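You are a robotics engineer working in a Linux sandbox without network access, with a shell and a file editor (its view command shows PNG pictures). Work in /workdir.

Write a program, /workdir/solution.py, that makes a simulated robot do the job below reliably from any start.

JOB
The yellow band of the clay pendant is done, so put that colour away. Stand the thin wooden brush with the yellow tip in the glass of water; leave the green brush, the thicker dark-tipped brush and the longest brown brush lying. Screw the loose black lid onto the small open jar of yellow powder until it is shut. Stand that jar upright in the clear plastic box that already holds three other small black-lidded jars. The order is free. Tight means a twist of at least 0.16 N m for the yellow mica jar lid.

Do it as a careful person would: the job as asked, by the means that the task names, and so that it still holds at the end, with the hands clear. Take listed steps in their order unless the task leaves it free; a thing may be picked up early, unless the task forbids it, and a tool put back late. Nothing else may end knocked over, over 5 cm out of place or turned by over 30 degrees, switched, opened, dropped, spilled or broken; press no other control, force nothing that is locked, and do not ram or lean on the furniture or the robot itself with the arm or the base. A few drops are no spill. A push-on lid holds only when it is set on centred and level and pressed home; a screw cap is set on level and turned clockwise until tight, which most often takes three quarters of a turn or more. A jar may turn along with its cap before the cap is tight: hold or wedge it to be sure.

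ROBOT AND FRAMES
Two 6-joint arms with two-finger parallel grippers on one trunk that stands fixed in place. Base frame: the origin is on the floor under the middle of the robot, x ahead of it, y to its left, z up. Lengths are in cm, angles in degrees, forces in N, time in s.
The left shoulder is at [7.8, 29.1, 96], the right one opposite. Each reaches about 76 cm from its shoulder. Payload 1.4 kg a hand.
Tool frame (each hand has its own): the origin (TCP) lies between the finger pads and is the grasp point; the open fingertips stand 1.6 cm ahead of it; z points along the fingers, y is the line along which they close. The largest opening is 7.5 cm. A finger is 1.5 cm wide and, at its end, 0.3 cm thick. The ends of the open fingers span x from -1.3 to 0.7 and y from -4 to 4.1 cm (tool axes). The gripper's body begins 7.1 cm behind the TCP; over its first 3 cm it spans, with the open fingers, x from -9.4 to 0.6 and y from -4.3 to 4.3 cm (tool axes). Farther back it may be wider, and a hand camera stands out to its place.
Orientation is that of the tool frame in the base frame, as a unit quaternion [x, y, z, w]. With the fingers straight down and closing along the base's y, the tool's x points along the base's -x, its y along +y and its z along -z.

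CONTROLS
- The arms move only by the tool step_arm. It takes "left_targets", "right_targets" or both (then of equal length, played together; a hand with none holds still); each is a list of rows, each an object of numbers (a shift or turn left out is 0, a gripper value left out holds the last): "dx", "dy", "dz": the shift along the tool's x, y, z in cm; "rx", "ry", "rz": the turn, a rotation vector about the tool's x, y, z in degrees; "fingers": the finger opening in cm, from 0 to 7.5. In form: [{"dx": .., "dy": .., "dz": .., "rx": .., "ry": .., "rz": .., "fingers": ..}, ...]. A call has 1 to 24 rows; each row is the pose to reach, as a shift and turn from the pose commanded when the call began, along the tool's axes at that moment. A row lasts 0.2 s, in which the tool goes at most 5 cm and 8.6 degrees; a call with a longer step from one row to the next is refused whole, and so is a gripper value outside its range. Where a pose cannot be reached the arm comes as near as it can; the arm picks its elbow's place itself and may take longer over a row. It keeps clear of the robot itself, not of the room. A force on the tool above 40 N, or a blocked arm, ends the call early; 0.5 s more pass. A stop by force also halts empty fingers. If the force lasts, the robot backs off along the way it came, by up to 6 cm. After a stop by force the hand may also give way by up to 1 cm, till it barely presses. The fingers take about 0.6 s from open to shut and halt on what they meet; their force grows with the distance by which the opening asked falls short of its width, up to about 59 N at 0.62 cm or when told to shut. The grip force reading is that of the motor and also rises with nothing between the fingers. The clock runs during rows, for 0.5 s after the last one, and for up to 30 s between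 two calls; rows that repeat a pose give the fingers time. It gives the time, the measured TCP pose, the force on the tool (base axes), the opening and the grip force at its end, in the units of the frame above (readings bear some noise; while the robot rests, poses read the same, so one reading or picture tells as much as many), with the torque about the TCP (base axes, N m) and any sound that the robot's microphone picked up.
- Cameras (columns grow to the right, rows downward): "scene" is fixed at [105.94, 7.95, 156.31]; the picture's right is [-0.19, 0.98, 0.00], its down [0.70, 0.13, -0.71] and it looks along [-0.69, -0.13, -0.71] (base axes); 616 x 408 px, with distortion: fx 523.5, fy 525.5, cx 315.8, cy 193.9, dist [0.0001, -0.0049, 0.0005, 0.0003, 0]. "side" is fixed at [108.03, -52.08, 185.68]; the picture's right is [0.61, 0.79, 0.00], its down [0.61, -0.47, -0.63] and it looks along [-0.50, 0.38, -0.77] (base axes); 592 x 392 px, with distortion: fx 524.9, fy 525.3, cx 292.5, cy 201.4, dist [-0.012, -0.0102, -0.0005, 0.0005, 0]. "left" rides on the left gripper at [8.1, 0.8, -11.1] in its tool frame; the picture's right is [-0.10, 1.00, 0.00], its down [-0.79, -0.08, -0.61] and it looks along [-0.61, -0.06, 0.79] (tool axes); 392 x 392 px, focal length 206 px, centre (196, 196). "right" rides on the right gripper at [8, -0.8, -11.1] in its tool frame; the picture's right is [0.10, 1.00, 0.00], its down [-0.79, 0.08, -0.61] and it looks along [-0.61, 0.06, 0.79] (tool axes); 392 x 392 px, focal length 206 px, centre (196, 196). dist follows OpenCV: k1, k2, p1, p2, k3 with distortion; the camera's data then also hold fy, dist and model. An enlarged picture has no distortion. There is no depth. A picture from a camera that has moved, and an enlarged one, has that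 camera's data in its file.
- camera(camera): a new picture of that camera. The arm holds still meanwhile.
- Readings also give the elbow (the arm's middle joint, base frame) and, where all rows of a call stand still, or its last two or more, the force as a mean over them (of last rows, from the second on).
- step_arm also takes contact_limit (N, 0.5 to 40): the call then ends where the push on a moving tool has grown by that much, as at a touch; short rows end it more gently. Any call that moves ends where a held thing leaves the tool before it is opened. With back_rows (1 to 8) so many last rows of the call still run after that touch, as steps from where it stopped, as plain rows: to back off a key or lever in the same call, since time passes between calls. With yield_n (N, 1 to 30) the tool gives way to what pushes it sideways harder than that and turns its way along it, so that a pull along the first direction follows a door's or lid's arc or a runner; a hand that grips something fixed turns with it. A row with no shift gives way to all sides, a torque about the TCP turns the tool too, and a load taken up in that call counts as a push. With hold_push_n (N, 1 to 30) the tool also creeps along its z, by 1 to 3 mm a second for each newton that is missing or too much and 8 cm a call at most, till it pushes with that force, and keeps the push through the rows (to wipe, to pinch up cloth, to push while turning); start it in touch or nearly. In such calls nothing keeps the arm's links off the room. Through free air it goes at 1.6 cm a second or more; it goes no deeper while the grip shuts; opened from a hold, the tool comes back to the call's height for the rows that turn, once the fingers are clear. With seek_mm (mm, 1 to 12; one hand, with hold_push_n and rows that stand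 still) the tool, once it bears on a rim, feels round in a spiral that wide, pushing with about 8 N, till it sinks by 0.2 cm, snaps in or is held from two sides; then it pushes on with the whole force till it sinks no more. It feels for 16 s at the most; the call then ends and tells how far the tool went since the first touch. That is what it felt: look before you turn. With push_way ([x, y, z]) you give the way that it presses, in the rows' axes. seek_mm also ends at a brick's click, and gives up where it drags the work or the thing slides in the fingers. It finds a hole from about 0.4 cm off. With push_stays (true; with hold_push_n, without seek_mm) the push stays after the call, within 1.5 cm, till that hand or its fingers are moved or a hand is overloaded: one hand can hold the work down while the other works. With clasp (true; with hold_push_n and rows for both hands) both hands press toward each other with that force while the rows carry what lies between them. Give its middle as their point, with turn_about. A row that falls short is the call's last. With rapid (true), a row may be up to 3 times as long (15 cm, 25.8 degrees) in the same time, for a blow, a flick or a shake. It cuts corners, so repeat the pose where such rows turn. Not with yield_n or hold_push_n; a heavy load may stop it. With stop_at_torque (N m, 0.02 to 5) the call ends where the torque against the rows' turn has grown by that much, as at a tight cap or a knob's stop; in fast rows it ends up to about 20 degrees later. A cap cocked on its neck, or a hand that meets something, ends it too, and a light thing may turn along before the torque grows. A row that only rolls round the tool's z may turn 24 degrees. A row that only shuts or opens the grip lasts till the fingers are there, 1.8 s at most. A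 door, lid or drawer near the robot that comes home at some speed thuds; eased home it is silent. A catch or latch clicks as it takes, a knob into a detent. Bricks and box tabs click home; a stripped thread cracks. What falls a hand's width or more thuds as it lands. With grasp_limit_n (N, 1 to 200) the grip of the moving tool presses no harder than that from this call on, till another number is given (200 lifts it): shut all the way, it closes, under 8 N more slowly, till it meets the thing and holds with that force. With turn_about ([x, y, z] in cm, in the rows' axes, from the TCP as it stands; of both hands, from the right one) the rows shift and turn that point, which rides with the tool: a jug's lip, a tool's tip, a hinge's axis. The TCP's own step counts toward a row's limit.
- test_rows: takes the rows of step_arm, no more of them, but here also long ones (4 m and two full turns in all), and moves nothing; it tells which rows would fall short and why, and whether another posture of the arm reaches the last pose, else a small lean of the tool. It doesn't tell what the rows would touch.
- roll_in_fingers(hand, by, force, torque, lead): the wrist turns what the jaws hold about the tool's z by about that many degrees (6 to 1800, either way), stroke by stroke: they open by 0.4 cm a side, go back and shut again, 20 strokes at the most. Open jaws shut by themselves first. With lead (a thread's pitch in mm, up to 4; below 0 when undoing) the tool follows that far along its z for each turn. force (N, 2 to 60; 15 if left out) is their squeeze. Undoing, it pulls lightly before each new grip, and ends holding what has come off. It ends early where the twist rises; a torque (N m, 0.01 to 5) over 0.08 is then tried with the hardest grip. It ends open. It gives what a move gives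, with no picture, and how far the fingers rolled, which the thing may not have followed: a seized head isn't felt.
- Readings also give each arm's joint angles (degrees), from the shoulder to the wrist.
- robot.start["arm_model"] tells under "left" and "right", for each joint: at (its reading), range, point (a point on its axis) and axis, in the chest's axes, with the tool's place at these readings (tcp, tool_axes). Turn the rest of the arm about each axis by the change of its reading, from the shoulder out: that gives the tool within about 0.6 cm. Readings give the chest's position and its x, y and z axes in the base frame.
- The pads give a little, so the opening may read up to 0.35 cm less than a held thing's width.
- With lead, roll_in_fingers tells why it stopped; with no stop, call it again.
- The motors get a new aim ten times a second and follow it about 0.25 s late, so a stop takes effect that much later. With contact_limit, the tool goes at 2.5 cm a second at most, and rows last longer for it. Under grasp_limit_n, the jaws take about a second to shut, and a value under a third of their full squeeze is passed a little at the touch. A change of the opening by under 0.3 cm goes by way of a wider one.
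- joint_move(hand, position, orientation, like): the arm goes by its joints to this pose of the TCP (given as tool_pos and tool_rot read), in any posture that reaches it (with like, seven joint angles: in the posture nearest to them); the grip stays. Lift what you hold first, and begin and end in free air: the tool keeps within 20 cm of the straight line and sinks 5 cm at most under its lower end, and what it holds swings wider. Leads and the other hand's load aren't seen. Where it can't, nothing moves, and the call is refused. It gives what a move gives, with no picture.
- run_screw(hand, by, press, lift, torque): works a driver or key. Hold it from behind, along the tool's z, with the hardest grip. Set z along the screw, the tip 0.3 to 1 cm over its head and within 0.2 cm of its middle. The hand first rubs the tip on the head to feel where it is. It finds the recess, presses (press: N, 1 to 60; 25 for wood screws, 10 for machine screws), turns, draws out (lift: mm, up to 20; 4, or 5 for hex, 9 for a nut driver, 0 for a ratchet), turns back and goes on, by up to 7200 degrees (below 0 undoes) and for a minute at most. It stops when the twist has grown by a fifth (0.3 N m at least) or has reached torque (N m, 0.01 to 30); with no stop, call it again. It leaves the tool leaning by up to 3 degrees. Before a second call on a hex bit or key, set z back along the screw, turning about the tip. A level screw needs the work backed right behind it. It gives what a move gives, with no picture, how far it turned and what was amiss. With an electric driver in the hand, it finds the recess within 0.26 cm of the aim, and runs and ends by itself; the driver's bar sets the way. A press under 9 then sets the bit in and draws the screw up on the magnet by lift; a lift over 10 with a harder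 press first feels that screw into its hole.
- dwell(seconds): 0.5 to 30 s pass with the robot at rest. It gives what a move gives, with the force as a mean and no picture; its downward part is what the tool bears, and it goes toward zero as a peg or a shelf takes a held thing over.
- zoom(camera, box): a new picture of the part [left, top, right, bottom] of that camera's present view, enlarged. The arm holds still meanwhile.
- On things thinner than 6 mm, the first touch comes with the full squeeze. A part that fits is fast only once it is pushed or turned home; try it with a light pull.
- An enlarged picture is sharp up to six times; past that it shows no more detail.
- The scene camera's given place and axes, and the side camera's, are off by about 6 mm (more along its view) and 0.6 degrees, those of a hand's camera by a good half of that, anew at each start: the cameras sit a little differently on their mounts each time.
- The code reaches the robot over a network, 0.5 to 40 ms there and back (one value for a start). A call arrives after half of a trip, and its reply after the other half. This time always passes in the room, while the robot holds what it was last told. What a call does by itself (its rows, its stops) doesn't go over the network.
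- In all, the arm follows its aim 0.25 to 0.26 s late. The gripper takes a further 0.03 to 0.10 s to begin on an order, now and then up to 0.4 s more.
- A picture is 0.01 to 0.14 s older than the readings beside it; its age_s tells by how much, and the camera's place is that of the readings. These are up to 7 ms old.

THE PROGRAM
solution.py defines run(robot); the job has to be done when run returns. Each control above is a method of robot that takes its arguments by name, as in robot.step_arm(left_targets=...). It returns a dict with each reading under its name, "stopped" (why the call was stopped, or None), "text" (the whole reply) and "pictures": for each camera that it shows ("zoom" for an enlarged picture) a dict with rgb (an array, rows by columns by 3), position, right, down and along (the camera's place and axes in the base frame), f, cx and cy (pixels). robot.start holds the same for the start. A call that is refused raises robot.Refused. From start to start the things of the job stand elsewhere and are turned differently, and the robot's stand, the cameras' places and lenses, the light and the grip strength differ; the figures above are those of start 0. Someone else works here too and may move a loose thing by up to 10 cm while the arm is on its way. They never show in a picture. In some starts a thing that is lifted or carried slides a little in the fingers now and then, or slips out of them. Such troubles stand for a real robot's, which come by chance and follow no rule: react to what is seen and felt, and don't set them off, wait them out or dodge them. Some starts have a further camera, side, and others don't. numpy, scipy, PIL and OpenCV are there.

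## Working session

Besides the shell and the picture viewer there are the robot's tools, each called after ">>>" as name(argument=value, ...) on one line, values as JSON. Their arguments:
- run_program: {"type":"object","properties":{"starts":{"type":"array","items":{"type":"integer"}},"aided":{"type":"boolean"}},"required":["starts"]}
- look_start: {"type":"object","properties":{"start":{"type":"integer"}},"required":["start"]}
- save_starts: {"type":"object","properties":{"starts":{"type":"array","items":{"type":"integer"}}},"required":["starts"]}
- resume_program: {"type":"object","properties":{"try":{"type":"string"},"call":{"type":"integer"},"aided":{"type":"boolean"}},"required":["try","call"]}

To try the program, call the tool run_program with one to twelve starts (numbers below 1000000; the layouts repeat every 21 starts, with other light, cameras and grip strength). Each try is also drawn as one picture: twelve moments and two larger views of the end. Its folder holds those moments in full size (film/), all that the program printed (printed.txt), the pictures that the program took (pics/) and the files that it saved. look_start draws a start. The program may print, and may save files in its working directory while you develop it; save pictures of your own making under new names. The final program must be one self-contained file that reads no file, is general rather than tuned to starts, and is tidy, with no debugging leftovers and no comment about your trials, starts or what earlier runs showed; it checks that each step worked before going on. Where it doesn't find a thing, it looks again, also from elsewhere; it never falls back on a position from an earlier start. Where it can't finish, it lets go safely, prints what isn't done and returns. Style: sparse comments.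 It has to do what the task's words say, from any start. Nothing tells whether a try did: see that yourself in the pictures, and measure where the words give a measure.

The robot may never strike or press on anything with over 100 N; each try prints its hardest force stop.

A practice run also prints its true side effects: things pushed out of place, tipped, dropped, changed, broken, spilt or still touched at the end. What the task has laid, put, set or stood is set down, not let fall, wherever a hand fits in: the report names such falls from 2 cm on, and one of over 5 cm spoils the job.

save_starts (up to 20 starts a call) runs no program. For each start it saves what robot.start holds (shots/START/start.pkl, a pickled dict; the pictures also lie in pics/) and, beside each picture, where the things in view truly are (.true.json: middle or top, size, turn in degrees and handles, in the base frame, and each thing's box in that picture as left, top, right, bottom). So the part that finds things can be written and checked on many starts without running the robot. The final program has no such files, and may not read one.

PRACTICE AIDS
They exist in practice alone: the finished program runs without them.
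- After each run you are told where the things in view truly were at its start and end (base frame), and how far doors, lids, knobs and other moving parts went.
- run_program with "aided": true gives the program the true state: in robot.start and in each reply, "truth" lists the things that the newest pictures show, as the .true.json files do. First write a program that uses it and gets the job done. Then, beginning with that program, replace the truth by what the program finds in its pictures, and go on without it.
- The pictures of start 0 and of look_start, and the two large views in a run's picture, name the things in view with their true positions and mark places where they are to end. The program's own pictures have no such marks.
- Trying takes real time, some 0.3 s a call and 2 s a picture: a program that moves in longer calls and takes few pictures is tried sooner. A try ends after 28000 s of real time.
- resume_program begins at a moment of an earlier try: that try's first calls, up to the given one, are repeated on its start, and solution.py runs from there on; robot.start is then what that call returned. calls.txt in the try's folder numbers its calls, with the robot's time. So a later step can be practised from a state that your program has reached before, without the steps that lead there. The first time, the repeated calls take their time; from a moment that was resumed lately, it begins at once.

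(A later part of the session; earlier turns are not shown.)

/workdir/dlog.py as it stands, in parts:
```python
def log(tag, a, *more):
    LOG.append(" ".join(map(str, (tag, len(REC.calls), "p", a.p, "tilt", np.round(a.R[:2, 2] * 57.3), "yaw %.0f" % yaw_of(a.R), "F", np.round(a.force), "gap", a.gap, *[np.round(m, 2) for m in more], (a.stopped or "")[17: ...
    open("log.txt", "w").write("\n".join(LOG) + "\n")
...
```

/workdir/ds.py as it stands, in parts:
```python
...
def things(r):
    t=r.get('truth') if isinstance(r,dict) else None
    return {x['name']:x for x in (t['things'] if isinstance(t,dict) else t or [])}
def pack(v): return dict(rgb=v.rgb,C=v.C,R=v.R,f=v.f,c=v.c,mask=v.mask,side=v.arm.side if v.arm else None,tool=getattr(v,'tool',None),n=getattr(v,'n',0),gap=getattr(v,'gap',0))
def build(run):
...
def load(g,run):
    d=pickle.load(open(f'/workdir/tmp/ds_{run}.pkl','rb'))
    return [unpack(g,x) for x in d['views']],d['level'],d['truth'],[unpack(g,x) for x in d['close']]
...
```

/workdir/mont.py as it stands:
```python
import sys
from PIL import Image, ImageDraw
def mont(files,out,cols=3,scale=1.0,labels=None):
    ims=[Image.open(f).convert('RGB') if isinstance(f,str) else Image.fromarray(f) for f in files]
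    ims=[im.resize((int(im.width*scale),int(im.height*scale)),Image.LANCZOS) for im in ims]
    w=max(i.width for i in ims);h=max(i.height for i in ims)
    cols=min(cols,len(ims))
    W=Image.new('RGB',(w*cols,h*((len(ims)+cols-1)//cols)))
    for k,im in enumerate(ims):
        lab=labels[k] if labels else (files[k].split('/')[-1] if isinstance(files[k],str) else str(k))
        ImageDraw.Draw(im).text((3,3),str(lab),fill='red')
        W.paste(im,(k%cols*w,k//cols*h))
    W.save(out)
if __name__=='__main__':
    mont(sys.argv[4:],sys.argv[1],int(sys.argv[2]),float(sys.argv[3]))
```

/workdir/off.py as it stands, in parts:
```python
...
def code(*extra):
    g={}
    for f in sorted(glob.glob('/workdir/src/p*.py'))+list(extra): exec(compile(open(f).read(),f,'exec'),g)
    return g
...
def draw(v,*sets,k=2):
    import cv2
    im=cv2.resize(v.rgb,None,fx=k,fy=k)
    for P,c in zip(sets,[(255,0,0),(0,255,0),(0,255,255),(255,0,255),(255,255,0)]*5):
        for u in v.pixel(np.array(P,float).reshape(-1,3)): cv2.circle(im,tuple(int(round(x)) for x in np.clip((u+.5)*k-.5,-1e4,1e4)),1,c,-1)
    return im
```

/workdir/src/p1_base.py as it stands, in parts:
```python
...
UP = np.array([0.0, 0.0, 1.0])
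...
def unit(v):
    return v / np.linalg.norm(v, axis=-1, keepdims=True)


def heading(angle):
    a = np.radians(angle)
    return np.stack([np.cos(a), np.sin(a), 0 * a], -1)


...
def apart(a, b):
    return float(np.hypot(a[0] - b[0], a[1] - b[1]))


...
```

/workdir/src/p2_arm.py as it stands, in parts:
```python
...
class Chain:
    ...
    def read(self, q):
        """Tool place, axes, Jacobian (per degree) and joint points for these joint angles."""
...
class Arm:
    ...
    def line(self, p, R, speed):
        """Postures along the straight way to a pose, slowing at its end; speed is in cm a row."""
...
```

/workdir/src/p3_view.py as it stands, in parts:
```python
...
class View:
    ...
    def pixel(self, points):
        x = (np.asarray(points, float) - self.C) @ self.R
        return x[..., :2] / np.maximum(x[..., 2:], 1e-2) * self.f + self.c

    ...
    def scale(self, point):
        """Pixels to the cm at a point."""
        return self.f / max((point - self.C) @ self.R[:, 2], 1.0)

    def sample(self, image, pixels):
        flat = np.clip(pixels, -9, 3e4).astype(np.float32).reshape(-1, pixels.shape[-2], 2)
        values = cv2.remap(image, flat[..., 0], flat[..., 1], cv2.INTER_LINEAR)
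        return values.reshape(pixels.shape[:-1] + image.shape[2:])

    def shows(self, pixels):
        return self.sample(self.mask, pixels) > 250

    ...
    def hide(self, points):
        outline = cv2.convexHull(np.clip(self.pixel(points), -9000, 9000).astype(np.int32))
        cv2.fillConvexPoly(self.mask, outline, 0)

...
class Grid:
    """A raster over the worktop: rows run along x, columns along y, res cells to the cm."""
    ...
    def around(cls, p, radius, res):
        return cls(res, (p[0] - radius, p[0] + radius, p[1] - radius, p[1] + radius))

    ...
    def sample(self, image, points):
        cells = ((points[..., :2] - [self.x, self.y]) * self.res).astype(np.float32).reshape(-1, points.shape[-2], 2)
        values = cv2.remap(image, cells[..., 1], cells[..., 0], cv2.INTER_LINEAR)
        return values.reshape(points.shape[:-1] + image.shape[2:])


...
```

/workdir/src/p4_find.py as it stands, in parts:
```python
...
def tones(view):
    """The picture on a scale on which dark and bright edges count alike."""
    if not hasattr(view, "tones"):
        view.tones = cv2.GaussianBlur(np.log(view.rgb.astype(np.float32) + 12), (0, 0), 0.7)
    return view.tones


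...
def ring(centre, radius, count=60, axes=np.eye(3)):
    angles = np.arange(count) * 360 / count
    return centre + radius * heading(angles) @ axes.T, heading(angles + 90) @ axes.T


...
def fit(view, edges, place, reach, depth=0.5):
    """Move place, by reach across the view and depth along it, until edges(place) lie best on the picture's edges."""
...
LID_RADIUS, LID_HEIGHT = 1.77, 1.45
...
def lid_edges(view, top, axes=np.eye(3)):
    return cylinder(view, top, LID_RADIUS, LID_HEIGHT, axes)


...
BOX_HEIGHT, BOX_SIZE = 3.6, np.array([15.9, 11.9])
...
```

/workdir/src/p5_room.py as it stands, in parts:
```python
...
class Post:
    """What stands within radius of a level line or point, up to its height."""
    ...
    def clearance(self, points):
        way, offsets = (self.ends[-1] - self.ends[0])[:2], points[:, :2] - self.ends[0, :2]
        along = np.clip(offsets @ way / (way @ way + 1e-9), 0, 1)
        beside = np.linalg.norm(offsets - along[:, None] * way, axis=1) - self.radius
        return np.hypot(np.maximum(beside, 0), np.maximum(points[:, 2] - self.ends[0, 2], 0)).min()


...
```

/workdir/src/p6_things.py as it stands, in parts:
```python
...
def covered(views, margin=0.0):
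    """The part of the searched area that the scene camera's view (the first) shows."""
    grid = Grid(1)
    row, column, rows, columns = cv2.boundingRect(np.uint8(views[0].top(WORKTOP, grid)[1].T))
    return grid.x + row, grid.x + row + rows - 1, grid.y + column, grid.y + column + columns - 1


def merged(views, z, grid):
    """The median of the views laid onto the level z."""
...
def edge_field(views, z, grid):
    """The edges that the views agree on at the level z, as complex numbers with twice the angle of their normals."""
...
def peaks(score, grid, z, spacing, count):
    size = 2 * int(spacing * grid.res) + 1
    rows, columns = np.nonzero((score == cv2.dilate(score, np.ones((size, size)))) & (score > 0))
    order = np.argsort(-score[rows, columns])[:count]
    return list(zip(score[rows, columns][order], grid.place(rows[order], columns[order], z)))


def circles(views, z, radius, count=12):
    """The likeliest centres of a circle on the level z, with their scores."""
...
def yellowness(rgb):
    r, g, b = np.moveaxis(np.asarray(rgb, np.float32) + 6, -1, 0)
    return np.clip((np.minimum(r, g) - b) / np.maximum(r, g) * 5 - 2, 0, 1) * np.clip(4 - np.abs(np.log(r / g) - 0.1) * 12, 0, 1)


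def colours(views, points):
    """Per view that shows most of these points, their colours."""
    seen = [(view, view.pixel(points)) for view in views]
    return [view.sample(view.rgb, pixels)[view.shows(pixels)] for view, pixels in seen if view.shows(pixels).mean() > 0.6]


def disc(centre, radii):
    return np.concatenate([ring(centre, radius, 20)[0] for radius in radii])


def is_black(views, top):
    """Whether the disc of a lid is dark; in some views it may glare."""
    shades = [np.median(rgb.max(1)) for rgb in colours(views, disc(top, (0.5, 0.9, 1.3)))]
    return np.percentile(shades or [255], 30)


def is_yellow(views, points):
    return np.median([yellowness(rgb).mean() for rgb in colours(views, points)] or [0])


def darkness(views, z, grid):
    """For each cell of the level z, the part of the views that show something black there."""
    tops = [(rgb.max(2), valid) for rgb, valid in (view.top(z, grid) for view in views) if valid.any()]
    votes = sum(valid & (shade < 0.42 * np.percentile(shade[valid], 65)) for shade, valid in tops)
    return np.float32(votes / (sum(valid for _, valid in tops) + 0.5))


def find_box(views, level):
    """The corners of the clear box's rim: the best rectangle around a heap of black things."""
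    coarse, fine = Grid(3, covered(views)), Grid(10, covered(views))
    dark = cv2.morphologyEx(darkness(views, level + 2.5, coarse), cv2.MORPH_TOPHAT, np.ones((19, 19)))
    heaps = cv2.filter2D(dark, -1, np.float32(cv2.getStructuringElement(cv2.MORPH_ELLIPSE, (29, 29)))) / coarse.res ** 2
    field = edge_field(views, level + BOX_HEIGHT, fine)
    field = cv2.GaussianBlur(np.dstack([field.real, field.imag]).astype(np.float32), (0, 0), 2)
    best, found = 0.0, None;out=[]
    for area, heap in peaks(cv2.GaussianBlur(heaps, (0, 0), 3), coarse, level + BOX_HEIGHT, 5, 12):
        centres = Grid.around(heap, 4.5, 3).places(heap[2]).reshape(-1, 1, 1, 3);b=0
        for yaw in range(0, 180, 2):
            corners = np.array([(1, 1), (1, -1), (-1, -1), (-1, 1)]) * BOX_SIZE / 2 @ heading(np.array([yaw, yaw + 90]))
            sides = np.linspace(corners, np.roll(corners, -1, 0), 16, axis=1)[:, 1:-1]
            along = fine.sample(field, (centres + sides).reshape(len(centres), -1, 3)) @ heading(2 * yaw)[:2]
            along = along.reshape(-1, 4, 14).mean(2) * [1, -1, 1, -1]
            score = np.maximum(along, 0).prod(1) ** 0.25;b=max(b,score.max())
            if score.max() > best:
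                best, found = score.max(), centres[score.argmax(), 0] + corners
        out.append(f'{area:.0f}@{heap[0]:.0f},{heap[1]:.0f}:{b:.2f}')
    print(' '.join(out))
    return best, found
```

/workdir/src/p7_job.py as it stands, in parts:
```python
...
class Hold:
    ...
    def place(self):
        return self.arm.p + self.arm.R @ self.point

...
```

```bash
cd /workdir && python3 - <<'EOF'
s=open('src/p6_things.py').read()
s=s[:s.index('def find_box')]
s+='''def rectangle(yaw, size):
    return np.array([(1, 1), (1, -1), (-1, -1), (-1, 1)]) * size / 2 @ heading(np.array([yaw, yaw + 90]))


def find_box(views, level):
    """The corners of the clear box's rim: the best rectangle, free on its outside, around a heap of black things."""
    coarse, fine = Grid(3, covered(views)), Grid(10, covered(views))
    dark = cv2.morphologyEx(darkness(views, level + 2.5, coarse), cv2.MORPH_TOPHAT, np.ones((19, 19)))
    heaps = cv2.filter2D(dark, -1, np.float32(cv2.getStructuringElement(cv2.MORPH_ELLIPSE, (29, 29)))) / coarse.res ** 2
    field = edge_field(views, level + BOX_HEIGHT, fine)
    field = cv2.GaussianBlur(np.dstack([field.real, field.imag]).astype(np.float32), (0, 0), 2)

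    def along(corners, yaw):
        sides = np.linspace(corners, np.roll(corners, -1, 1), 16, axis=2)[:, :, 1:-1]
        return (fine.sample(field, sides.reshape(-1, 56, 3)) @ heading(2 * yaw)[:2]).reshape(-1, 4, 14)

    best, found = 0.06, None
    for area, heap in peaks(cv2.GaussianBlur(heaps, (0, 0), 3), coarse, level + BOX_HEIGHT, 5, 12):
        centres = Grid.around(heap, 4.5, 3).places(heap[2]).reshape(-1, 1, 3)
        for yaw in range(0, 180, 2):
            rim, outside = (along(centres + rectangle(yaw, BOX_SIZE + more), yaw) for more in (0, 3))
            sides = rim.mean(2) * [1, -1, 1, -1] - 0.5 * np.abs(outside).mean(2)
            score = np.maximum(sides, 0).prod(1) ** 0.25 * min(area / 22, 1)
            if score.max() > best:
                best, found = score.max(), centres[score.argmax()] + rectangle(yaw, BOX_SIZE)
    return found


def ridge(middle, one_side, other_side):
    """How much the middle stands out from both sides."""
    return np.sqrt(np.maximum(((middle - one_side) * (middle - other_side)).sum(-1), 0))


def align_rod(tone, ends, reach):
    """Shift the ends of a line sideways until it runs along the middle of a rod; tone gives the colour at points."""
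    across = unit(np.cross(ends[1] - ends[0], UP))
    for step in (0.1, 0.025):
        shifts = np.array(list(itertools.product(np.arange(-reach, reach + step / 2, step), repeat=2)))
        lines = ends + shifts[..., None] * across
        points = np.linspace(lines[:, 0], lines[:, 1], 40, axis=1)
        sides = [tone(points + offset * across) for offset in (-0.6, 0.6)]
        score = np.mean([ridge(tone(points + offset * across), *sides).mean(1) for offset in (-0.3, -0.15, 0, 0.15, 0.3)], 0)
        ends, reach = lines[score.argmax()], 0.1
    return ends, float(score.max())


def extend_rod(tone, ends):
    """The ends of the rod along which this line runs; it may touch something on one side."""
    way, steps = unit(ends[1] - ends[0]), np.arange(-30, 30, 0.1)
    points, across = ends.mean(0) + steps[:, None] * way, np.cross(way, UP)
    sides = [tone(points + offset * across) for offset in (-0.65, 0.65)]
    standing = np.max([np.linalg.norm(tone(points + offset * across) - side, axis=-1)
                       for offset, side in zip((-0.05, 0.05), sides)], 0)
    on = cv2.morphologyEx(np.uint8(standing > 0.3 * np.median(standing[270:330]) + 0.03)[None], cv2.MORPH_CLOSE, np.ones((1, 5)))[0]
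    runs = np.cumsum(1 - on)
    return points[np.flatnonzero(runs == np.median(runs[290:311]))[[0, -1]]]


def find_rods(views, level):
    """The ends of all thin straight things that lie on the worktop."""
    grid = Grid(10, covered(views))
    image = cv2.GaussianBlur(np.log(merged(views, level + ROD_HEIGHT, grid) + 12), (0, 0), 0.7)
    places, strength = grid.places(level + ROD_HEIGHT), 0
    for angle in range(0, 180, 15):
        sides = [grid.sample(image, places + offset * heading(angle)) for offset in (-0.6, 0.6)]
        strength = np.maximum(strength, ridge(image, *sides) - 0.5 * np.linalg.norm(sides[0] - sides[1], axis=-1))
    lines = cv2.HoughLinesP(np.uint8(strength > 0.25), 1, np.pi / 360, 60, minLineLength=75, maxLineGap=6)
    lines = [] if lines is None else [grid.place(line[1::2], line[::2], level + ROD_HEIGHT) for line in lines[:, 0]]
    rods = []
    for ends in sorted(lines, key=lambda ends: -apart(*ends)):
        if all(Post(rod, 0).clearance(ends.mean(0)[None]) > 0.7 for rod in rods):
            for reach in (0.5, 0.2):
                ends, score = align_rod(lambda points: grid.sample(image, points), ends, reach)
                ends = extend_rod(lambda points: grid.sample(image, points), ends)
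            if score > 0.15 and apart(*ends) > 7:
                rods.append(ends)
    return rods
'''
open('src/p6_things.py','w').write(s)
EOF
echo "ROD_HEIGHT = 0.45" >> src/p4_find.py
cat > t5.py <<'EOF'
import off,ds,numpy as np,cv2,sys,time
from mont import mont
g=off.code();globals().update({k:v for k,v in g.items() if not k.startswith('__')})
ims=[]
for run in ds.RUNS:
    views,level,T,close=ds.load(g,run)
    t=time.time();rods=find_rods(views,level);print(run,round(time.time()-t,1))
    grid=Grid(10,(25,70,-20,40));im=merged(views,level+0.45,grid).astype(np.uint8)
    for e in rods:
        s=f'   {e[0,:2]} {e[1,:2]} L{apart(*e):.1f}'
        for k,x in T.items():
            if (k.endswith('paint brush') or 'needle' in k) and apart(x['centre'],e.mean(0))<5:
                w=heading(x['yaw']);d=(e-x['centre']);o=np.argsort(d@w)
                s=f"   {k[:6]} along {(d@w)[o]-np.array([-.5,.5])*x['size'][0]} across {(d@np.cross(UP,w))[o]}"
        w=unit(e[1]-e[0])
        cs=[np.median([np.median(c,0) for c in colours(views,np.linspace(a,b,8))] or [[0,0,0]],0) for a,b in((e[0]+.3*w,e[0]+1.1*w),(e[0]+5*w,e[1]-5*w),(e[1]-.3*w,e[1]-1.1*w))]
        if run in ds.RUNS[:3] or s.startswith(('   round','   [')): print(s,*[c.astype(int) for c in cs],yellowness(cs))
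        for p in e: cv2.circle(im,(int((p[1]-grid.y)*10),int((p[0]-grid.x)*10)),2,(255,0,0),-1)
    ims.append(im)
mont(ims[:4],'tmp/m.png',2,1.2)
EOF
python3 t5.py
```

```text
026_start0 1.1
   short  along [-3.5  -1.42] across [-1.2  -4.17] [147 122  93] [184 147  98] [200 164  59] [0.   0.   0.54]
   thin p along [-4.52 -0.03] across [-0.45 -0.1 ] [80 71 69] [73 91 84] [190 192 191] [0. 0. 0.]
   thin p along [1.26 0.13] across [-2.43 -5.29] [125  96  91] [183 132  69] [188 142  92] [0. 0. 0.]
   [68.7  39.23] [34.5  39.18] L34.2 [42 33 18] [123 111  88] [153 139 116] [0. 0. 0.]
   needle along [0.04 0.14] across [-0.07  0.09] [ 93 108 144] [234 198 127] [196 169 120] [0. 0. 0.]
   [35.54  6.81] [34.85 39.6 ] L32.8 [ 72  93 139] [ 74 102 155] [179 169 143] [0. 0. 0.]
   [58.71 -2.49] [43.42 -0.66] L15.4 [ 96 102  62] [159 120  79] [127 110  90] [0. 0. 0.]
   long p along [-0.12 -0.02] across [-0.03 -0.03] [ 99 106  64] [139 112  77] [154 111  65] [0. 0. 0.]
   [ 58.38 -36.03] [ 62.52 -26.06] L10.8 [161 146 116] [85 72 48] [115 103  76] [0. 0. 0.]
   [ 36.28 -39.41] [ 46.74 -38.4 ] L10.5 [118 104  76] [112  99  72] [134 119  87] [0. 0. 0.]
027_start1 1.0
   short  along [-3.53 -1.56] across [-1.05 -4.1 ] [101  81  66] [177 137  80] [187 146  45] [0.   0.   0.61]
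   thin p along [-4.58 -0.28] across [-0.39  0.19] [86 79 79] [69 87 77] [151 151 141] [0. 0. 0.]
   thin p along [ 1.23 -0.31] across [-2.29 -5.13] [105  91  83] [181 129  63] [182 135  69] [0. 0. 0.]
   [ 31.97 -44.27] [ 41.82 -43.28] L9.9 [73 66 46] [66 60 41] [91 80 58] [0. 0. 0.]
   [30.47  5.  ] [29.76 34.59] L29.6 [ 52  78 125] [ 71  94 135] [124 114  90] [0. 0. 0.]
   long p along [ 9.16 -0.04] across [0.04 0.15] [82 89 52] [137 110  77] [83 82 67] [0. 0. 0.]
   [48.41 34.52] [78.1  35.04] L29.7 [57 81 69] [0 0 0] [55 49 36] [0. 0. 0.]
   needle along [ 0.1 -0.5] across [-0.01  0.19] [120 127 144] [220 175 102] [170 135  78] [0. 0. 0.]
   [62.9 34.2] [29.7 34.2] L33.2 [132 122  96] [182 173 154] [211 205 185] [0. 0. 0.]
   [ 54.08 -40.04] [ 57.36 -30.59] L10.0 [120 113  88] [78 66 37] [101  91  69] [0. 0. 0.]
   [57.8  22.02] [58.66 32.48] L10.5 [130 121  95] [117 104  81] [156 139 109] [0. 0. 0.]
   [34.56 -5.08] [26.13 -3.97] L8.5 [88 85 63] [126  91  61] [137  98  53] [0. 0. 0.]
   [ 57.8  -27.61] [ 61.66 -18.6 ] L9.8 [104  92  78] [86 75 58] [166 155 126] [0. 0. 0.]
027_start2 1.0
   short  along [-3.55 -1.57] across [-1.2  -4.21] [142 117  97] [181 135  84] [195 153  48] [0.   0.   0.59]
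   thin p along [-4.64 -0.14] across [-0.48  0.03] [95 80 74] [71 88 81] [141 148 155] [0. 0. 0.]
   thin p along [1.17 0.33] across [-2.43 -5.34] [107  94  79] [171 121  70] [190 141  91] [0. 0. 0.]
   needle along [ 0.12 -0.18] across [-0.05  0.11] [111 114 136] [223 186 119] [193 156  95] [0. 0. 0.]
   [35.54  1.75] [34.7  34.54] L32.8 [ 68  92 142] [ 74  98 144] [181 164 139] [0. 0. 0.]
   long p along [-3.34  0.56] across [0.07 0.11] [ 92 111 137] [146 114  88] [70 61 45] [0. 0. 0.]
   [ 35.68 -44.28] [ 46.64 -43.3 ] L11.0 [105  95  71] [100  88  62] [113 101  72] [0. 0. 0.]
   round  along [-5.26 13.02] across [2.9  1.51] [65 58 42] [67 56 36] [66 57 41] [0. 0. 0.]
027_start3 0.9
   [78.15 38.7 ] [35.05 39.17] L43.1 [158 156 148] [224 203 162] [130 117  92] [0. 0. 0.]
   [68.4  -0.87] [73.55  7.71] L10.0 [103  73  55] [114  95  68] [176 129  86] [0. 0. 0.]
   round  along [-3.81 12.68] across [1.24 0.41] [ 66  86 127] [ 76  98 142] [151 132 104] [0. 0. 0.]
   [64.25  4.96] [63.24 21.03] L16.1 [64 36 27] [116  71  50] [248 242 233] [0. 0. 0.]
   [78.63  7.32] [70.87 16.99] L12.4 [145 106  72] [149 103  70] [83 25 14] [0. 0. 0.]
   [60.17  3.08] [78.5  20.23] L25.1 [ 92 119 170] [104  52  48] [151  91  78] [0. 0. 0.]
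   [68.39 -0.91] [76.82 15.67] L18.6 [127 102  76] [163 125  97] [209 170 112] [0. 0. 0.]
   [63.99 23.21] [78.13 24.58] L14.2 [139 106  95] [107  71  42] [229 193 150] [0. 0. 0.]
   [ 35.89 -39.93] [ 47.03 -38.79] L11.2 [222 203 169] [126 111  81] [135 121  92] [0. 0. 0.]
027_start4 0.9
   [58.46  0.87] [66.73  9.84] L12.2 [40 16 14] [77 50 42] [77 53 47] [0. 0. 0.]
   [30.54  2.35] [29.79 34.45] L32.1 [ 50  73 120] [ 62  90 131] [104  94  71] [0. 0. 0.]
   [75.5  34.01] [29.9  34.16] L45.6 [43 40 29] [151 141 128] [201 196 175] [0. 0. 0.]
   [78.55  2.03] [62.08 17.06] L22.3 [146  62  44] [118  68  42] [132  47  44] [0. 0. 0.]
   [75.35  5.72] [69.86 11.26] L7.8 [137  95  76] [141  93  76] [126  84  61] [0. 0. 0.]
   [ 55.71 -26.04] [ 58.51 -15.61] L10.8 [119 105  79] [71 64 52] [121 107  80] [0. 0. 0.]
   [ 57.95 -27.42] [ 60.92 -18.5 ] L9.4 [118 107  80] [77 65 53] [122 113  85] [0. 0. 0.]
   round  along [-15.51  13.05] across [3.02 1.07] [48 40 27] [48 38 27] [63 55 40] [0. 0. 0.]
   [49.24 11.52] [51.64 24.3 ] L13.0 [158 126  76] [46 61 91] [42 34 33] [0. 0. 0.]
027_start5 0.9
   [ 35.73 -44.37] [ 46.69 -43.42] L11.0 [119 106  80] [101  94  70] [113 103  76] [0. 0. 0.]
   [35.47  3.9 ] [35.  34.4] L30.5 [ 67 100 159] [ 77 101 153] [190 186 170] [0. 0. 0.]
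   round  along [-5.62 12.66] across [2.66 1.32] [57 50 38] [56 50 37] [70 64 49] [0. 0. 0.]
   [78.25 14.21] [66.37 16.46] L12.1 [127  75  70] [125  42  28] [87 33 30] [0. 0. 0.]
   [53.   34.13] [34.8  34.15] L18.2 [49 48 38] [191 187 170] [194 190 168] [0. 0. 0.]
   [ 63.72 -26.24] [ 66.76 -17.24] L9.5 [164 152 126] [105  95  76] [145 131 104] [0. 0. 0.]
   [ 62.91 -28.47] [ 65.14 -12.32] L16.3 [166 155 121] [79 68 56] [146 133 103] [0. 0. 0.]
027_start6 0.9
   round  along [-15.4   13.17] across [3.28 1.53] [52 43 30] [48 42 30] [73 62 46] [0. 0. 0.]
   [78.56  2.67] [61.14 19.32] L24.1 [158  89  74] [142  76  69] [113  34  32] [0. 0. 0.]
   [30.33 -1.2 ] [29.64 34.8 ] L36.0 [ 61  86 134] [ 73  93 128] [149 133 104] [0. 0. 0.]
   [ 55.85 -28.  ] [ 61.34 -14.47] L14.6 [202 180 136] [58 48 35] [157 140 108] [0. 0. 0.]
   [ 58.71 -26.15] [ 62.23 -15.84] L10.9 [202 191 169] [49 42 30] [186 174 152] [0. 0. 0.]
   [ 55.08 -26.3 ] [ 59.85 -15.83] L11.5 [214 196 146] [47 41 33] [162 150 119] [0. 0. 0.]
   [ 31.24 -44.35] [ 41.68 -43.28] L10.5 [75 64 45] [68 59 41] [102  89  64] [0. 0. 0.]
   [29.45 34.25] [45.25 34.3 ] L15.8 [219 200 167] [189 174 152] [180 165 147] [0. 0. 0.]
027_start7 0.9
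   [35.44  3.25] [35.   34.35] L31.1 [ 69  95 145] [ 66  88 142] [161 154 141] [0. 0. 0.]
   [78.15 33.47] [34.55 34.27] L43.6 [172 162 134] [135 125 101] [101  92  74] [0. 0. 0.]
   [ 35.7  -44.13] [ 46.77 -43.31] L11.1 [214 207 177] [109  99  73] [120 108  81] [0. 0. 0.]
   [63.64 18.08] [78.08 19.42] L14.5 [75 43 29] [113  70  41] [208 185 135] [0. 0. 0.]
   [ 63.71 -25.76] [ 66.57 -16.59] L9.6 [144 135 113] [48 46 36] [146 138 111] [0. 0. 0.]
027_start9 0.9
   [51.6 34.5] [34.7  34.57] L16.9 [103  92  69] [179 168 142] [178 167 140] [0. 0. 0.]
   [ 36.22 -44.33] [ 47.08 -43.48] L10.9 [103  91  64] [102  90  66] [96 84 61] [0. 0. 0.]
   [35.71  2.61] [34.61 34.79] L32.2 [ 65  89 139] [ 69  93 133] [127 116  92] [0. 0. 0.]
   [ 60.4  -27.35] [ 62.4  -16.03] L11.5 [136 120  89] [60 56 46] [69 62 49] [0. 0. 0.]
   [63.33 22.37] [64.24 32.83] L10.5 [141 130  99] [126 113  87] [159 136 110] [0. 0. 0.]
   [ 63.61 -24.81] [ 66.58 -16.53] L8.8 [80 69 56] [50 45 35] [144 129  97] [0. 0. 0.]
   round  along [-15.51  13.06] across [2.91 1.33] [50 42 26] [54 47 34] [56 48 32] [0. 0. 0.]
```

```bash
cd /workdir && python3 - <<'EOF'
s=open('src/p6_things.py').read()
s=s.replace('''    """How much the middle stands out from both sides."""
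    return np.sqrt(np.maximum(((middle - one_side) * (middle - other_side)).sum(-1), 0))
''','''    """How much the middle stands out from two sides that are alike."""
    standing = np.sqrt(np.maximum(((middle - one_side) * (middle - other_side)).sum(-1), 0))
    return np.maximum(standing - 0.6 * np.linalg.norm(one_side - other_side, axis=-1), 0)
''')
s=s.replace("ridge(image, *sides) - 0.5 * np.linalg.norm(sides[0] - sides[1], axis=-1))","ridge(image, *sides))")
s=s.replace("rods.append(ends)","rods.append(ends);SC.append(score)").replace("def find_rods","SC=[]\ndef find_rods")
open('src/p6_things.py','w').write(s)
EOF
cat > t5.py <<'EOF'
import off,ds,numpy as np,cv2,sys,time
from mont import mont
g=off.code();globals().update({k:v for k,v in g.items() if not k.startswith('__')})
ims=[]
for run in ds.RUNS:
    views,level,T,close=ds.load(g,run);SC.clear()
    t=time.time();rods=find_rods(views,level);print(run,round(time.time()-t,1));other=[]
    grid=Grid(10,(25,70,-20,40));im=merged(views,level+0.45,grid).astype(np.uint8)
    for e,sc in zip(rods,SC):
        s=None
        for k,x in T.items():
            if (k.endswith('paint brush') or 'needle' in k):
                w=heading(x['yaw']);d=(e-x['centre']);o=np.argsort(d@w)
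                if np.abs(d@np.cross(UP,w)).max()<0.8: s=f"   {k[:5]} {sc:.2f} along {(d@w)[o]-np.array([-.5,.5])*x['size'][0]} across {(d@np.cross(UP,w))[o]}"
        w=unit(e[1]-e[0])
        ys=[is_yellow(views,np.linspace(a,b,8)) for a,b in((e[0]+.3*w,e[0]+1.1*w),(e[0]+5*w,e[1]-5*w),(e[1]-.3*w,e[1]-1.1*w))]
        if s: print(s,np.array(ys))
        else: other.append(f'{e.mean(0)[0]:.0f},{e.mean(0)[1]:.0f}:L{apart(*e):.0f}:{sc:.2f}:y{max(ys):.1f}')
        for p in e: cv2.circle(im,(int((p[1]-grid.y)*10),int((p[0]-grid.x)*10)),2,(255,0,0),-1)
    print('   other',*other)
    ims.append(im)
mont(ims[:4],'tmp/m.png',2,1.2)
EOF
python3 t5.py
```

```text
026_start0 0.9
   round 0.58 along [-0.15 -0.05] across [0.02 0.23] [0.   0.   0.25]
   thin  0.18 along [-4.57  0.03] across [-0.34 -0.12] [0. 0. 0.]
   short 0.61 along [-0.01 -0.41] across [-0.26 -0.01] [0. 0. 0.]
   long  0.43 along [12.39 -0.01] across [-0.02  0.01] [0. 0. 0.]
   needl 0.54 along [ 0.03 -1.17] across [-0.13  0.1 ] [0. 0. 0.]
   long  0.45 along [ -0.07 -17.37] across [ 0.02 -0.09] [0. 0. 0.]
   other 61,-30:L8:0.22:y0.0 42,-39:L10:0.39:y0.0
027_start1 0.9
   round 0.63 along [0. 0.] across [ 0.02 -0.  ] [0.  0.  0.5]
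   thin  0.17 along [-4.56 -0.17] across [-0.31  0.2 ] [0. 0. 0.]
   short 0.72 along [-0.08 -0.88] across [-0.05  0.04] [0. 0. 0.]
   round 0.72 along [0.1 0. ] across [ 0.13 -0.03] [0.   0.   0.43]
   long  0.37 along [ 9.19 -0.11] across [0.1  0.17] [0. 0. 0.]
   needl 0.61 along [ 0.11 -0.39] across [-0.01  0.17] [0. 0. 0.]
   long  0.46 along [  0.05 -19.25] across [0.17 0.12] [0. 0. 0.]
   round 0.72 along [0. 0.] across [0.09 0.  ] [0.   0.   0.52]
   other 62,5:L14:0.16:y0.0 54,35:L48:0.17:y0.0 60,-23:L10:0.15:y0.0 37,-44:L10:0.42:y0.0 56,-35:L10:0.26:y0.0
027_start2 0.9
   round 0.62 along [0. 0.] across [0.07 0.22] [0.   0.   0.61]
   thin  0.17 along [-4.61 -0.12] across [-0.43 -0.02] [0. 0. 0.]
   short 0.63 along [-0.05 -0.15] across [-0.25 -0.05] [0. 0. 0.]
   long  0.32 along [-3.39  0.51] across [0.1  0.09] [0. 0. 0.]
   needl 0.53 along [ 0.15 -0.25] across [-0.08  0.08] [0. 0. 0.]
   other 41,-44:L12:0.37:y0.0 34,11:L47:0.17:y0.0
027_start3 1.0
   round 0.58 along [-0.05 -0.05] across [-0.11  0.02] [0.   0.   0.17]
   long  0.39 along [-1.7  0.3] across [ 0.04 -0.09] [0.01 0.   0.  ]
   short 0.63 along [ 0.2 -0.3] across [-0.09  0.15] [0. 0. 0.]
   thin  0.19 along [-4.34 -0.05] across [-0.37  0.27] [0. 0. 0.]
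   needl 0.60 along [ 0.13 -0.77] across [-0.05  0.15] [0. 0. 0.]
   other 51,39:L13:0.35:y0.0 41,-39:L11:0.24:y0.0 71,24:L14:0.91:y0.0
027_start4 0.9
   round 0.63 along [0. 0.] across [-0.03  0.  ] [0.   0.   0.71]
   long  0.42 along [-0.81 -0.01] across [ 0.06 -0.04] [0. 0. 0.]
   thin  0.16 along [-4.54 -0.04] across [-0.09  0.01] [0. 0. 0.]
   short 0.72 along [-0.11 -0.31] across [-0.04  0.  ] [0. 0. 0.]
   needl 0.65 along [ 0.05 -0.25] across [-0.04  0.01] [0. 0. 0.]
   other 63,5:L12:0.22:y0.0 30,19:L32:0.17:y0.0 36,-44:L12:0.37:y0.0
027_start5 0.9
   round 0.58 along [-0.15 -0.15] across [0.03 0.13] [0.   0.   0.55]
   long  0.41 along [-0.06 -0.06] across [-0.04 -0.04] [0. 0. 0.]
   short 0.58 along [ 0.13 -0.18] across [-0.17 -0.04] [0. 0. 0.]
   thin  0.17 along [-4.37 -0.08] across [-0.45  0.06] [0. 0. 0.]
   needl 0.57 along [ 0.29 -1.11] across [-0.23  0.01] [0. 0. 0.]
   other 41,-44:L11:0.48:y0.0
027_start6 0.9
   round 0.65 along [0.06 0.06] across [0.12 0.26] [0.   0.   0.59]
   long  0.47 along [-0.18 -0.18] across [0.12 0.06] [0.06 0.   0.  ]
   thin  0.16 along [-4.69 -0.19] across [-0.37  0.01] [0. 0. 0.]
   short 0.68 along [-0.12 -0.73] across [-0.32 -0.03] [0. 0. 0.]
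   round 0.54 along [1.12 0.11] across [0.39 0.12] [0.   0.   0.18]
   needl 0.60 along [-0.01 -0.41] across [-0.05  0.03] [0. 0. 0.]
   round 0.39 along [ 4.46 -0.04] across [0.5 0. ] [0. 0. 0.]
   other 36,-44:L10:0.55:y0.0
027_start7 0.9
   long  0.43 along [-0.17 -0.27] across [0.05 0.02] [0. 0. 0.]
   round 0.59 along [-0.05 -0.05] across [0.1  0.15] [0.   0.   0.53]
   short 0.62 along [ 0.03 -0.57] across [-0.25 -0.03] [0. 0. 0.]
   thin  0.17 along [-4.46 -0.17] across [-0.52  0.1 ] [0. 0. 0.]
   needl 0.57 along [ 0.12 -1.58] across [-0.17 -0.05] [0. 0. 0.]
   other 41,-44:L11:0.27:y0.0 74,19:L7:0.99:y0.0
027_start9 0.9
   long  0.43 along [-0.11  0.29] across [0.05 0.19] [0. 0. 0.]
   round 0.60 along [-0.05  0.05] across [-0.15  0.03] [0.   0.   0.66]
   thin  0.21 along [-4.71 -0.02] across [-0.14  0.29] [0. 0. 0.]
   short 0.64 along [-0.1 -0.5] across [-0.01  0.19] [0. 0. 0.]
   needl 0.55 along [ 0.29 -1.32] across [0.11 0.39] [0. 0. 0.]
   other 42,-44:L11:0.49:y0.0 64,28:L10:0.26:y0.0/workdir/src/p1_base.py:35: RuntimeWarning: invalid value encountered in divide
  return v / np.linalg.norm(v, axis=-1, keepdims=True)
```

```bash
cd /workdir && cat > t6.py <<'EOF'
import off,ds,numpy as np,cv2,sys,time
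g=off.code();globals().update({k:v for k,v in g.items() if not k.startswith('__')})
rng=np.random.default_rng(0)
for run in ds.RUNS:
    views,level,T,close=ds.load(g,run)
    zs=[v for v in close if v.f>300]
    out=[]
    for v in zs:
        t=v.truth;lid=t.get('yellow mica jar lid');jar=t.get('yellow mica jar')
        if not lid: continue
        L=np.array(lid['centre'])+0.73*UP
        if L[2]<82: kind,p,e='lid',L,lid_edges
        elif L[2]<84.5: kind,p,e='closed',L,lid_edges
        elif L[2]<92:
            kind,p,e='jar',np.array(jar['centre'])+1.6*UP,jar_edges
            l,_=fit(v,lid_edges,L,0.6);v.hide(np.concatenate([ring(l-h*UP,LID_RADIUS+.1)[0] for h in(0,LID_HEIGHT)]))
        else: continue
        q,s=fit(v,e,p,1)
        b=lambda q:(is_black([v],q),is_yellow([v],disc(q-0.3*UP,(1.2,1.5))) if kind=='jar' else 0)
        bad=[]
        for k in range(5):
            q2,s2=fit(v,e,p+heading(rng.uniform(0,360))*rng.uniform(1.6,4),1)
            if apart(q2,q)>0.3: bad.append((s2,*b(q2)))
        out.append(f'{kind} {s:.2f} b{b(q)[0]:.0f} bad {max(bad)[0]:.2f} b{max(bad)[1]:.0f}')
    print(run,' | '.join(out))
EOF
python3 t6.py
```

```text
026_start0 lid 0.49 b15 bad 0.37 b178 | jar 0.50 b255 bad 0.37 b255 | closed 0.66 b35 bad 0.41 b36 | closed 0.67 b59 bad 0.40 b96
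027_start1 lid 0.47 b7 bad 0.37 b255 | jar 0.29 b255 bad 0.50 b255 | closed 0.68 b25 bad 0.34 b255 | closed 0.69 b22 bad 0.34 b98
027_start2 lid 0.61 b8 bad 0.31 b107 | jar 0.55 b255 bad 0.23 b140 | closed 0.66 b46 bad 0.40 b255 | closed 0.68 b25 bad 0.43 b25
027_start3 lid 0.48 b10 bad 0.38 b107 | jar 0.61 b255 bad 0.37 b255 | closed 0.66 b32 bad 0.39 b255 | closed 0.62 b40 bad 0.48 b40
027_start4 lid 0.48 b9 bad 0.38 b255 | jar 0.56 b255 bad 0.37 b255 | closed 0.68 b21 bad 0.38 b255 | closed 0.69 b24 bad 0.42 b24
027_start5 lid 0.50 b10 bad 0.38 b9 | jar 0.29 b255 bad 0.45 b255 | closed 0.65 b36 bad 0.51 b35 | closed 0.67 b38 bad 0.36 b71
027_start6 lid 0.48 b10 bad 0.30 b100 | jar 0.53 b255 bad 0.29 b87 | closed 0.70 b22 bad 0.45 b21 | closed 0.68 b26 bad 0.22 b125
027_start7 lid 0.49 b6 bad 0.38 b48 | jar 0.45 b255 bad 0.28 b255 | closed 0.66 b44 bad 0.40 b92 | closed 0.70 b30 bad 0.43 b30 | closed 0.65 b42 bad 0.41 b42
027_start9 lid 0.61 b9 bad 0.34 b32 | jar 0.30 b255 bad 0.32 b255 | jar 0.31 b255 bad 0.45 b255 | closed 0.71 b30 bad 0.33 b79 | closed 0.67 b31 bad 0.34 b31
```

```bash
cd /workdir && cat > t6.py <<'EOF'
import off,ds,numpy as np,cv2,sys,time
g=off.code();globals().update({k:v for k,v in g.items() if not k.startswith('__')})
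def support(view,points,tangents,th=0.1,w=0.07):
    here=view.pixel(points);along=unit(view.pixel(points+0.01*tangents)-here)*max(w*view.scale(points.mean(0)),0.9);across=along[:,::-1]*[1,-1]
    T=cv2.GaussianBlur(tones(view),(0,0),1.2)
    def step(d): return np.max([np.linalg.norm(view.sample(T,here+k*across+d)-view.sample(T,here+k*across-d),axis=-1) for k in (-1,0,1)],0)
    a,b=step(across),step(along);s=view.shows(here)
    return ((a>th)&(a>2.5*b))[s].mean() if s.sum()>15 else 0
rng=np.random.default_rng(0);ims=[]
for run in ds.RUNS:
    views,level,T,close=ds.load(g,run)
    zs=[v for v in close if v.f>300]
    out=[]
    for v in zs:
        t=v.truth;lid=t.get('yellow mica jar lid');jar=t.get('yellow mica jar')
        if not lid: continue
        L=np.array(lid['centre'])+0.73*UP
        if L[2]<82: kind,p,e='lid',L,lid_edges
        elif L[2]<84.5: kind,p,e='closed',L,lid_edges
        elif L[2]<92:
            kind,p,e='jar',np.array(jar['centre'])+1.6*UP,jar_edges
            l,_=fit(v,lid_edges,v.tool[0]+v.tool[1]@[.15,0,.25],0.6);v.hide(np.concatenate([ring(l-h*UP,LID_RADIUS+.1)[0] for h in(0,LID_HEIGHT)]))
        else: continue
        q,s=fit(v,e,p,1)
        bad=[0]
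        for k in range(6):
            q2,s2=fit(v,e,p+heading(rng.uniform(0,360))*rng.uniform(1.6,4),1)
            if apart(q2,q)>0.3: bad.append(support(v,*e(v,q2)))
        out.append(f'{kind} {s:.2f} {support(v,*e(v,q)):.2f}/{max(bad):.2f}')
        if kind=='jar': ims.append(off.draw(v,e(v,q)[0],lid_edges(v,l)[0],k=1))
    print(run,' | '.join(out))
from mont import mont
mont(ims,'tmp/m.png',4,1)
EOF
python3 t6.py
```

```text
026_start0 lid 0.49 0.69/0.34 | jar 0.51 0.80/0.54 | closed 0.66 0.80/0.51 | closed 0.67 0.92/0.65
027_start1 lid 0.47 0.69/0.30 | jar 0.29 0.48/0.26 | closed 0.68 0.81/0.22 | closed 0.69 0.97/0.29
027_start2 lid 0.61 0.81/0.24 | jar 0.55 0.84/0.53 | closed 0.66 0.81/0.48 | closed 0.68 0.90/0.34
027_start3 lid 0.48 0.65/0.21 | jar 0.62 0.93/0.50 | closed 0.66 0.73/0.38 | closed 0.62 0.87/0.41
027_start4 lid 0.48 0.71/0.32 | jar 0.46 0.88/0.88 | closed 0.68 0.83/0.71 | closed 0.69 0.94/0.31
027_start5 lid 0.50 0.69/0.33 | jar 0.48 0.86/0.55 | closed 0.65 0.75/0.65 | closed 0.67 0.90/0.34
027_start6 lid 0.48 0.66/0.29 | jar 0.40 0.75/0.28 | closed 0.70 0.90/0.37 | closed 0.68 0.95/0.81
027_start7 lid 0.49 0.70/0.20 | jar 0.30 0.46/0.56 | closed 0.66 0.75/0.80 | closed 0.70 0.84/0.30 | closed 0.65 0.89/0.38
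027_start9 lid 0.61 0.83/0.49 | jar 0.30 0.45/0.53 | jar 0.31 0.44/0.44 | closed 0.71 0.74/0.55 | closed 0.67 0.93/0.33
```

View /workdir/tmp/m.png

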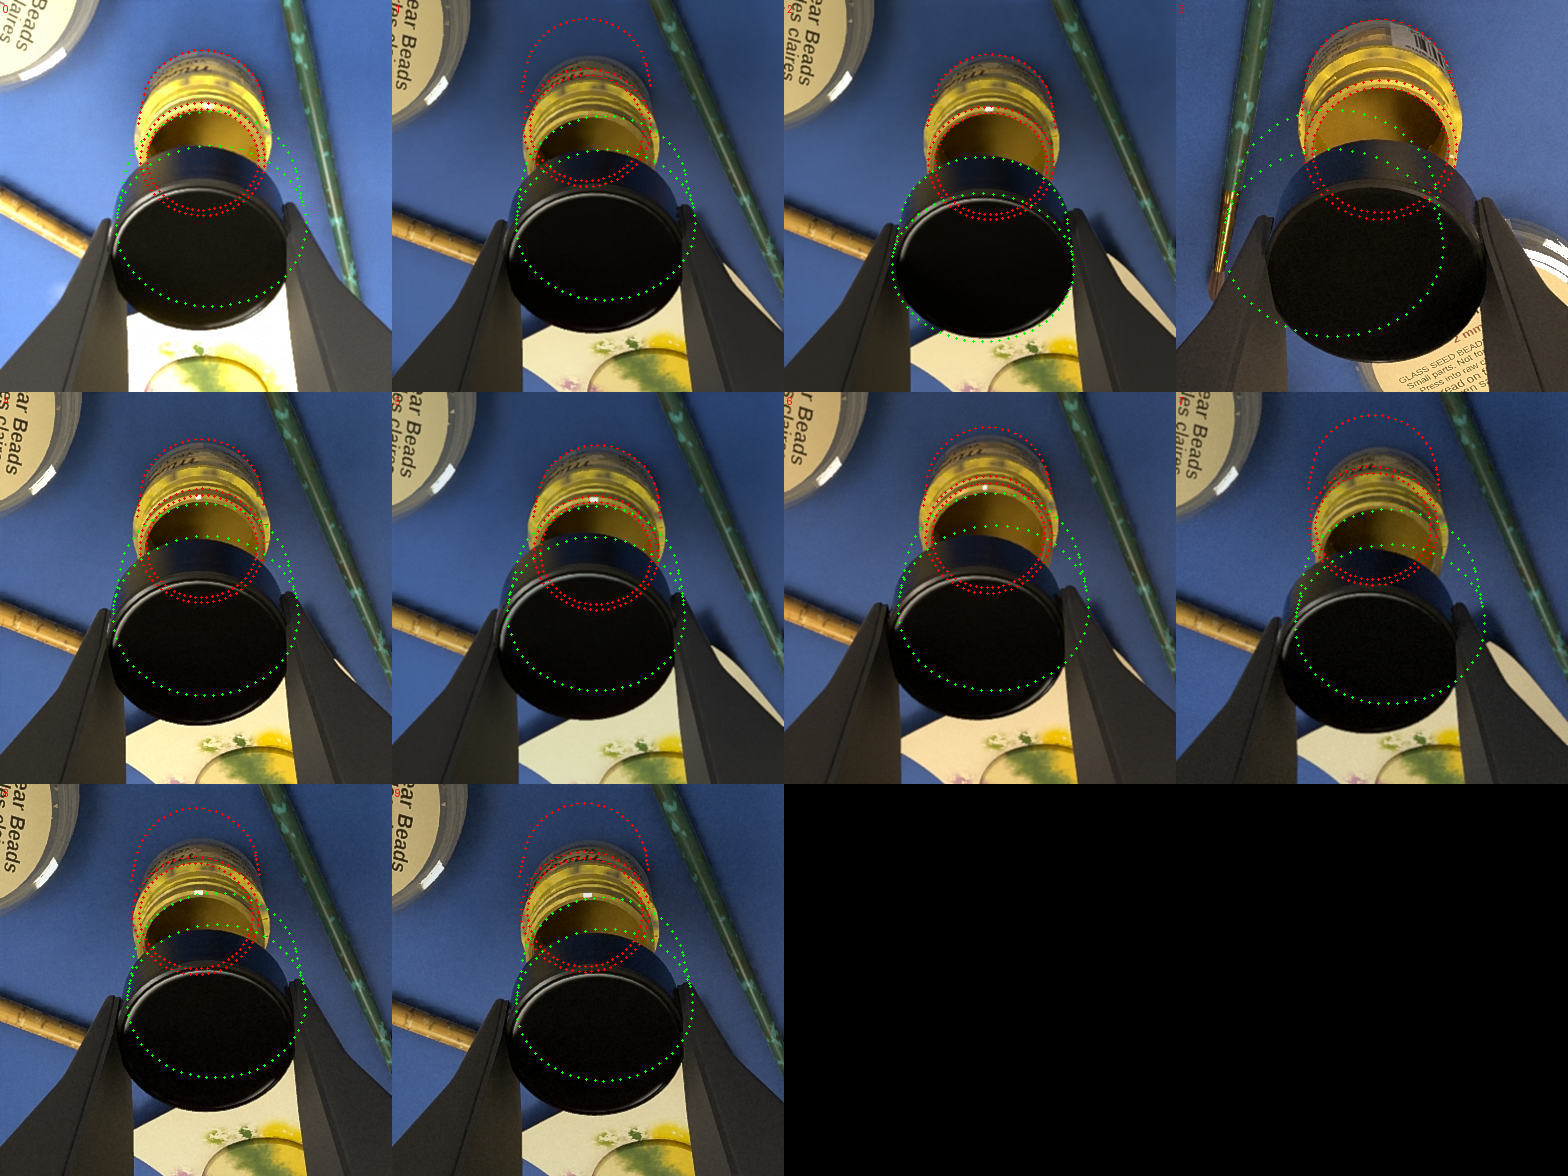

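```bash
cd /workdir && sed -i 's/mask=v.mask,side/mask=v.mask.copy(),side/' ds.py && python3 ds.py >/dev/null 2>&1; cat > t6.py <<'EOF'
import off,ds,numpy as np,cv2,sys,time
g=off.code();globals().update({k:v for k,v in g.items() if not k.startswith('__')})
for run in ds.RUNS:
    views,level,T,close=ds.load(g,run)
    zs=[v for v in close if v.f>300]
    out=[]
    for v in zs:
        t=v.truth;lid=t.get('yellow mica jar lid');jar=t.get('yellow mica jar')
        if not lid: continue
        L=np.array(lid['centre'])+0.73*UP
        if L[2]<82: kind,p,z,r='lid',L,1.55,1.77
        elif L[2]<84.5: kind,p,z,r='closed',L,3.7,1.77
        elif L[2]<92:
            kind,p,z,r='jar',np.array(jar['centre'])+1.6*UP,3.35,1.5
            l,_=fit(v,lid_edges,v.tool[0]+v.tool[1]@[.15,0,.25],0.6);v.hide(np.concatenate([ring(l-h*UP,LID_RADIUS+.1)[0] for h in(0,LID_HEIGHT)]))
        else: continue
        c=circles([v],level+z,r,3)
        out.append(kind+' '+' '.join(f'{s:.2f}/{apart(q,p):.1f}' for s,q in c[:2]))
    print(run,' | '.join(out))
EOF
python3 t6.py
```

```text
026_start0 lid 0.26/0.3 0.10/3.0 | jar 0.16/0.9 0.11/7.7 | closed 0.33/0.4 0.12/10.6 | closed 0.44/0.2 0.23/2.9
027_start1 lid 0.21/0.2 0.10/2.6 | jar 0.15/0.8 0.07/7.8 | closed 0.29/0.1 0.10/1.5 | closed 0.43/0.3 0.16/3.8
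027_start2 lid 0.36/0.3 0.08/4.0 | jar 0.16/0.9 0.07/3.5 | closed 0.25/1.0 0.13/8.9 | closed 0.40/0.2 0.19/11.5
027_start3 lid 0.22/0.0 0.09/2.7 | jar 0.17/0.9 0.05/3.5 | closed 0.22/1.5 0.11/2.4 | closed 0.42/2.3 0.24/0.3
027_start4 lid 0.23/0.1 0.09/2.9 | jar 0.14/0.9 0.07/7.8 | closed 0.30/0.0 0.14/4.2 | closed 0.41/0.2 0.17/2.5
027_start5 lid 0.33/0.2 0.08/3.6 | jar 0.16/0.8 0.06/3.5 | closed 0.31/0.3 0.19/4.6 | closed 0.44/0.2 0.13/3.5
027_start6 lid 0.30/0.4 0.10/3.4 | jar 0.15/1.6 0.06/3.5 | closed 0.30/0.2 0.08/3.4 | closed 0.43/0.5 0.11/3.3
027_start7 lid 0.22/0.2 0.10/2.9 | jar 0.16/0.8 0.07/3.5 | closed 0.26/0.3 0.12/8.4 | closed 0.33/0.1 0.14/3.4 | closed 0.33/0.6 0.14/2.7
027_start9 lid 0.36/0.0 0.07/3.8 | jar 0.15/0.9 0.07/8.1 | jar 0.17/0.9 0.08/2.6 | closed 0.34/1.1 0.13/2.6 | closed 0.44/0.2 0.20/1.6
```

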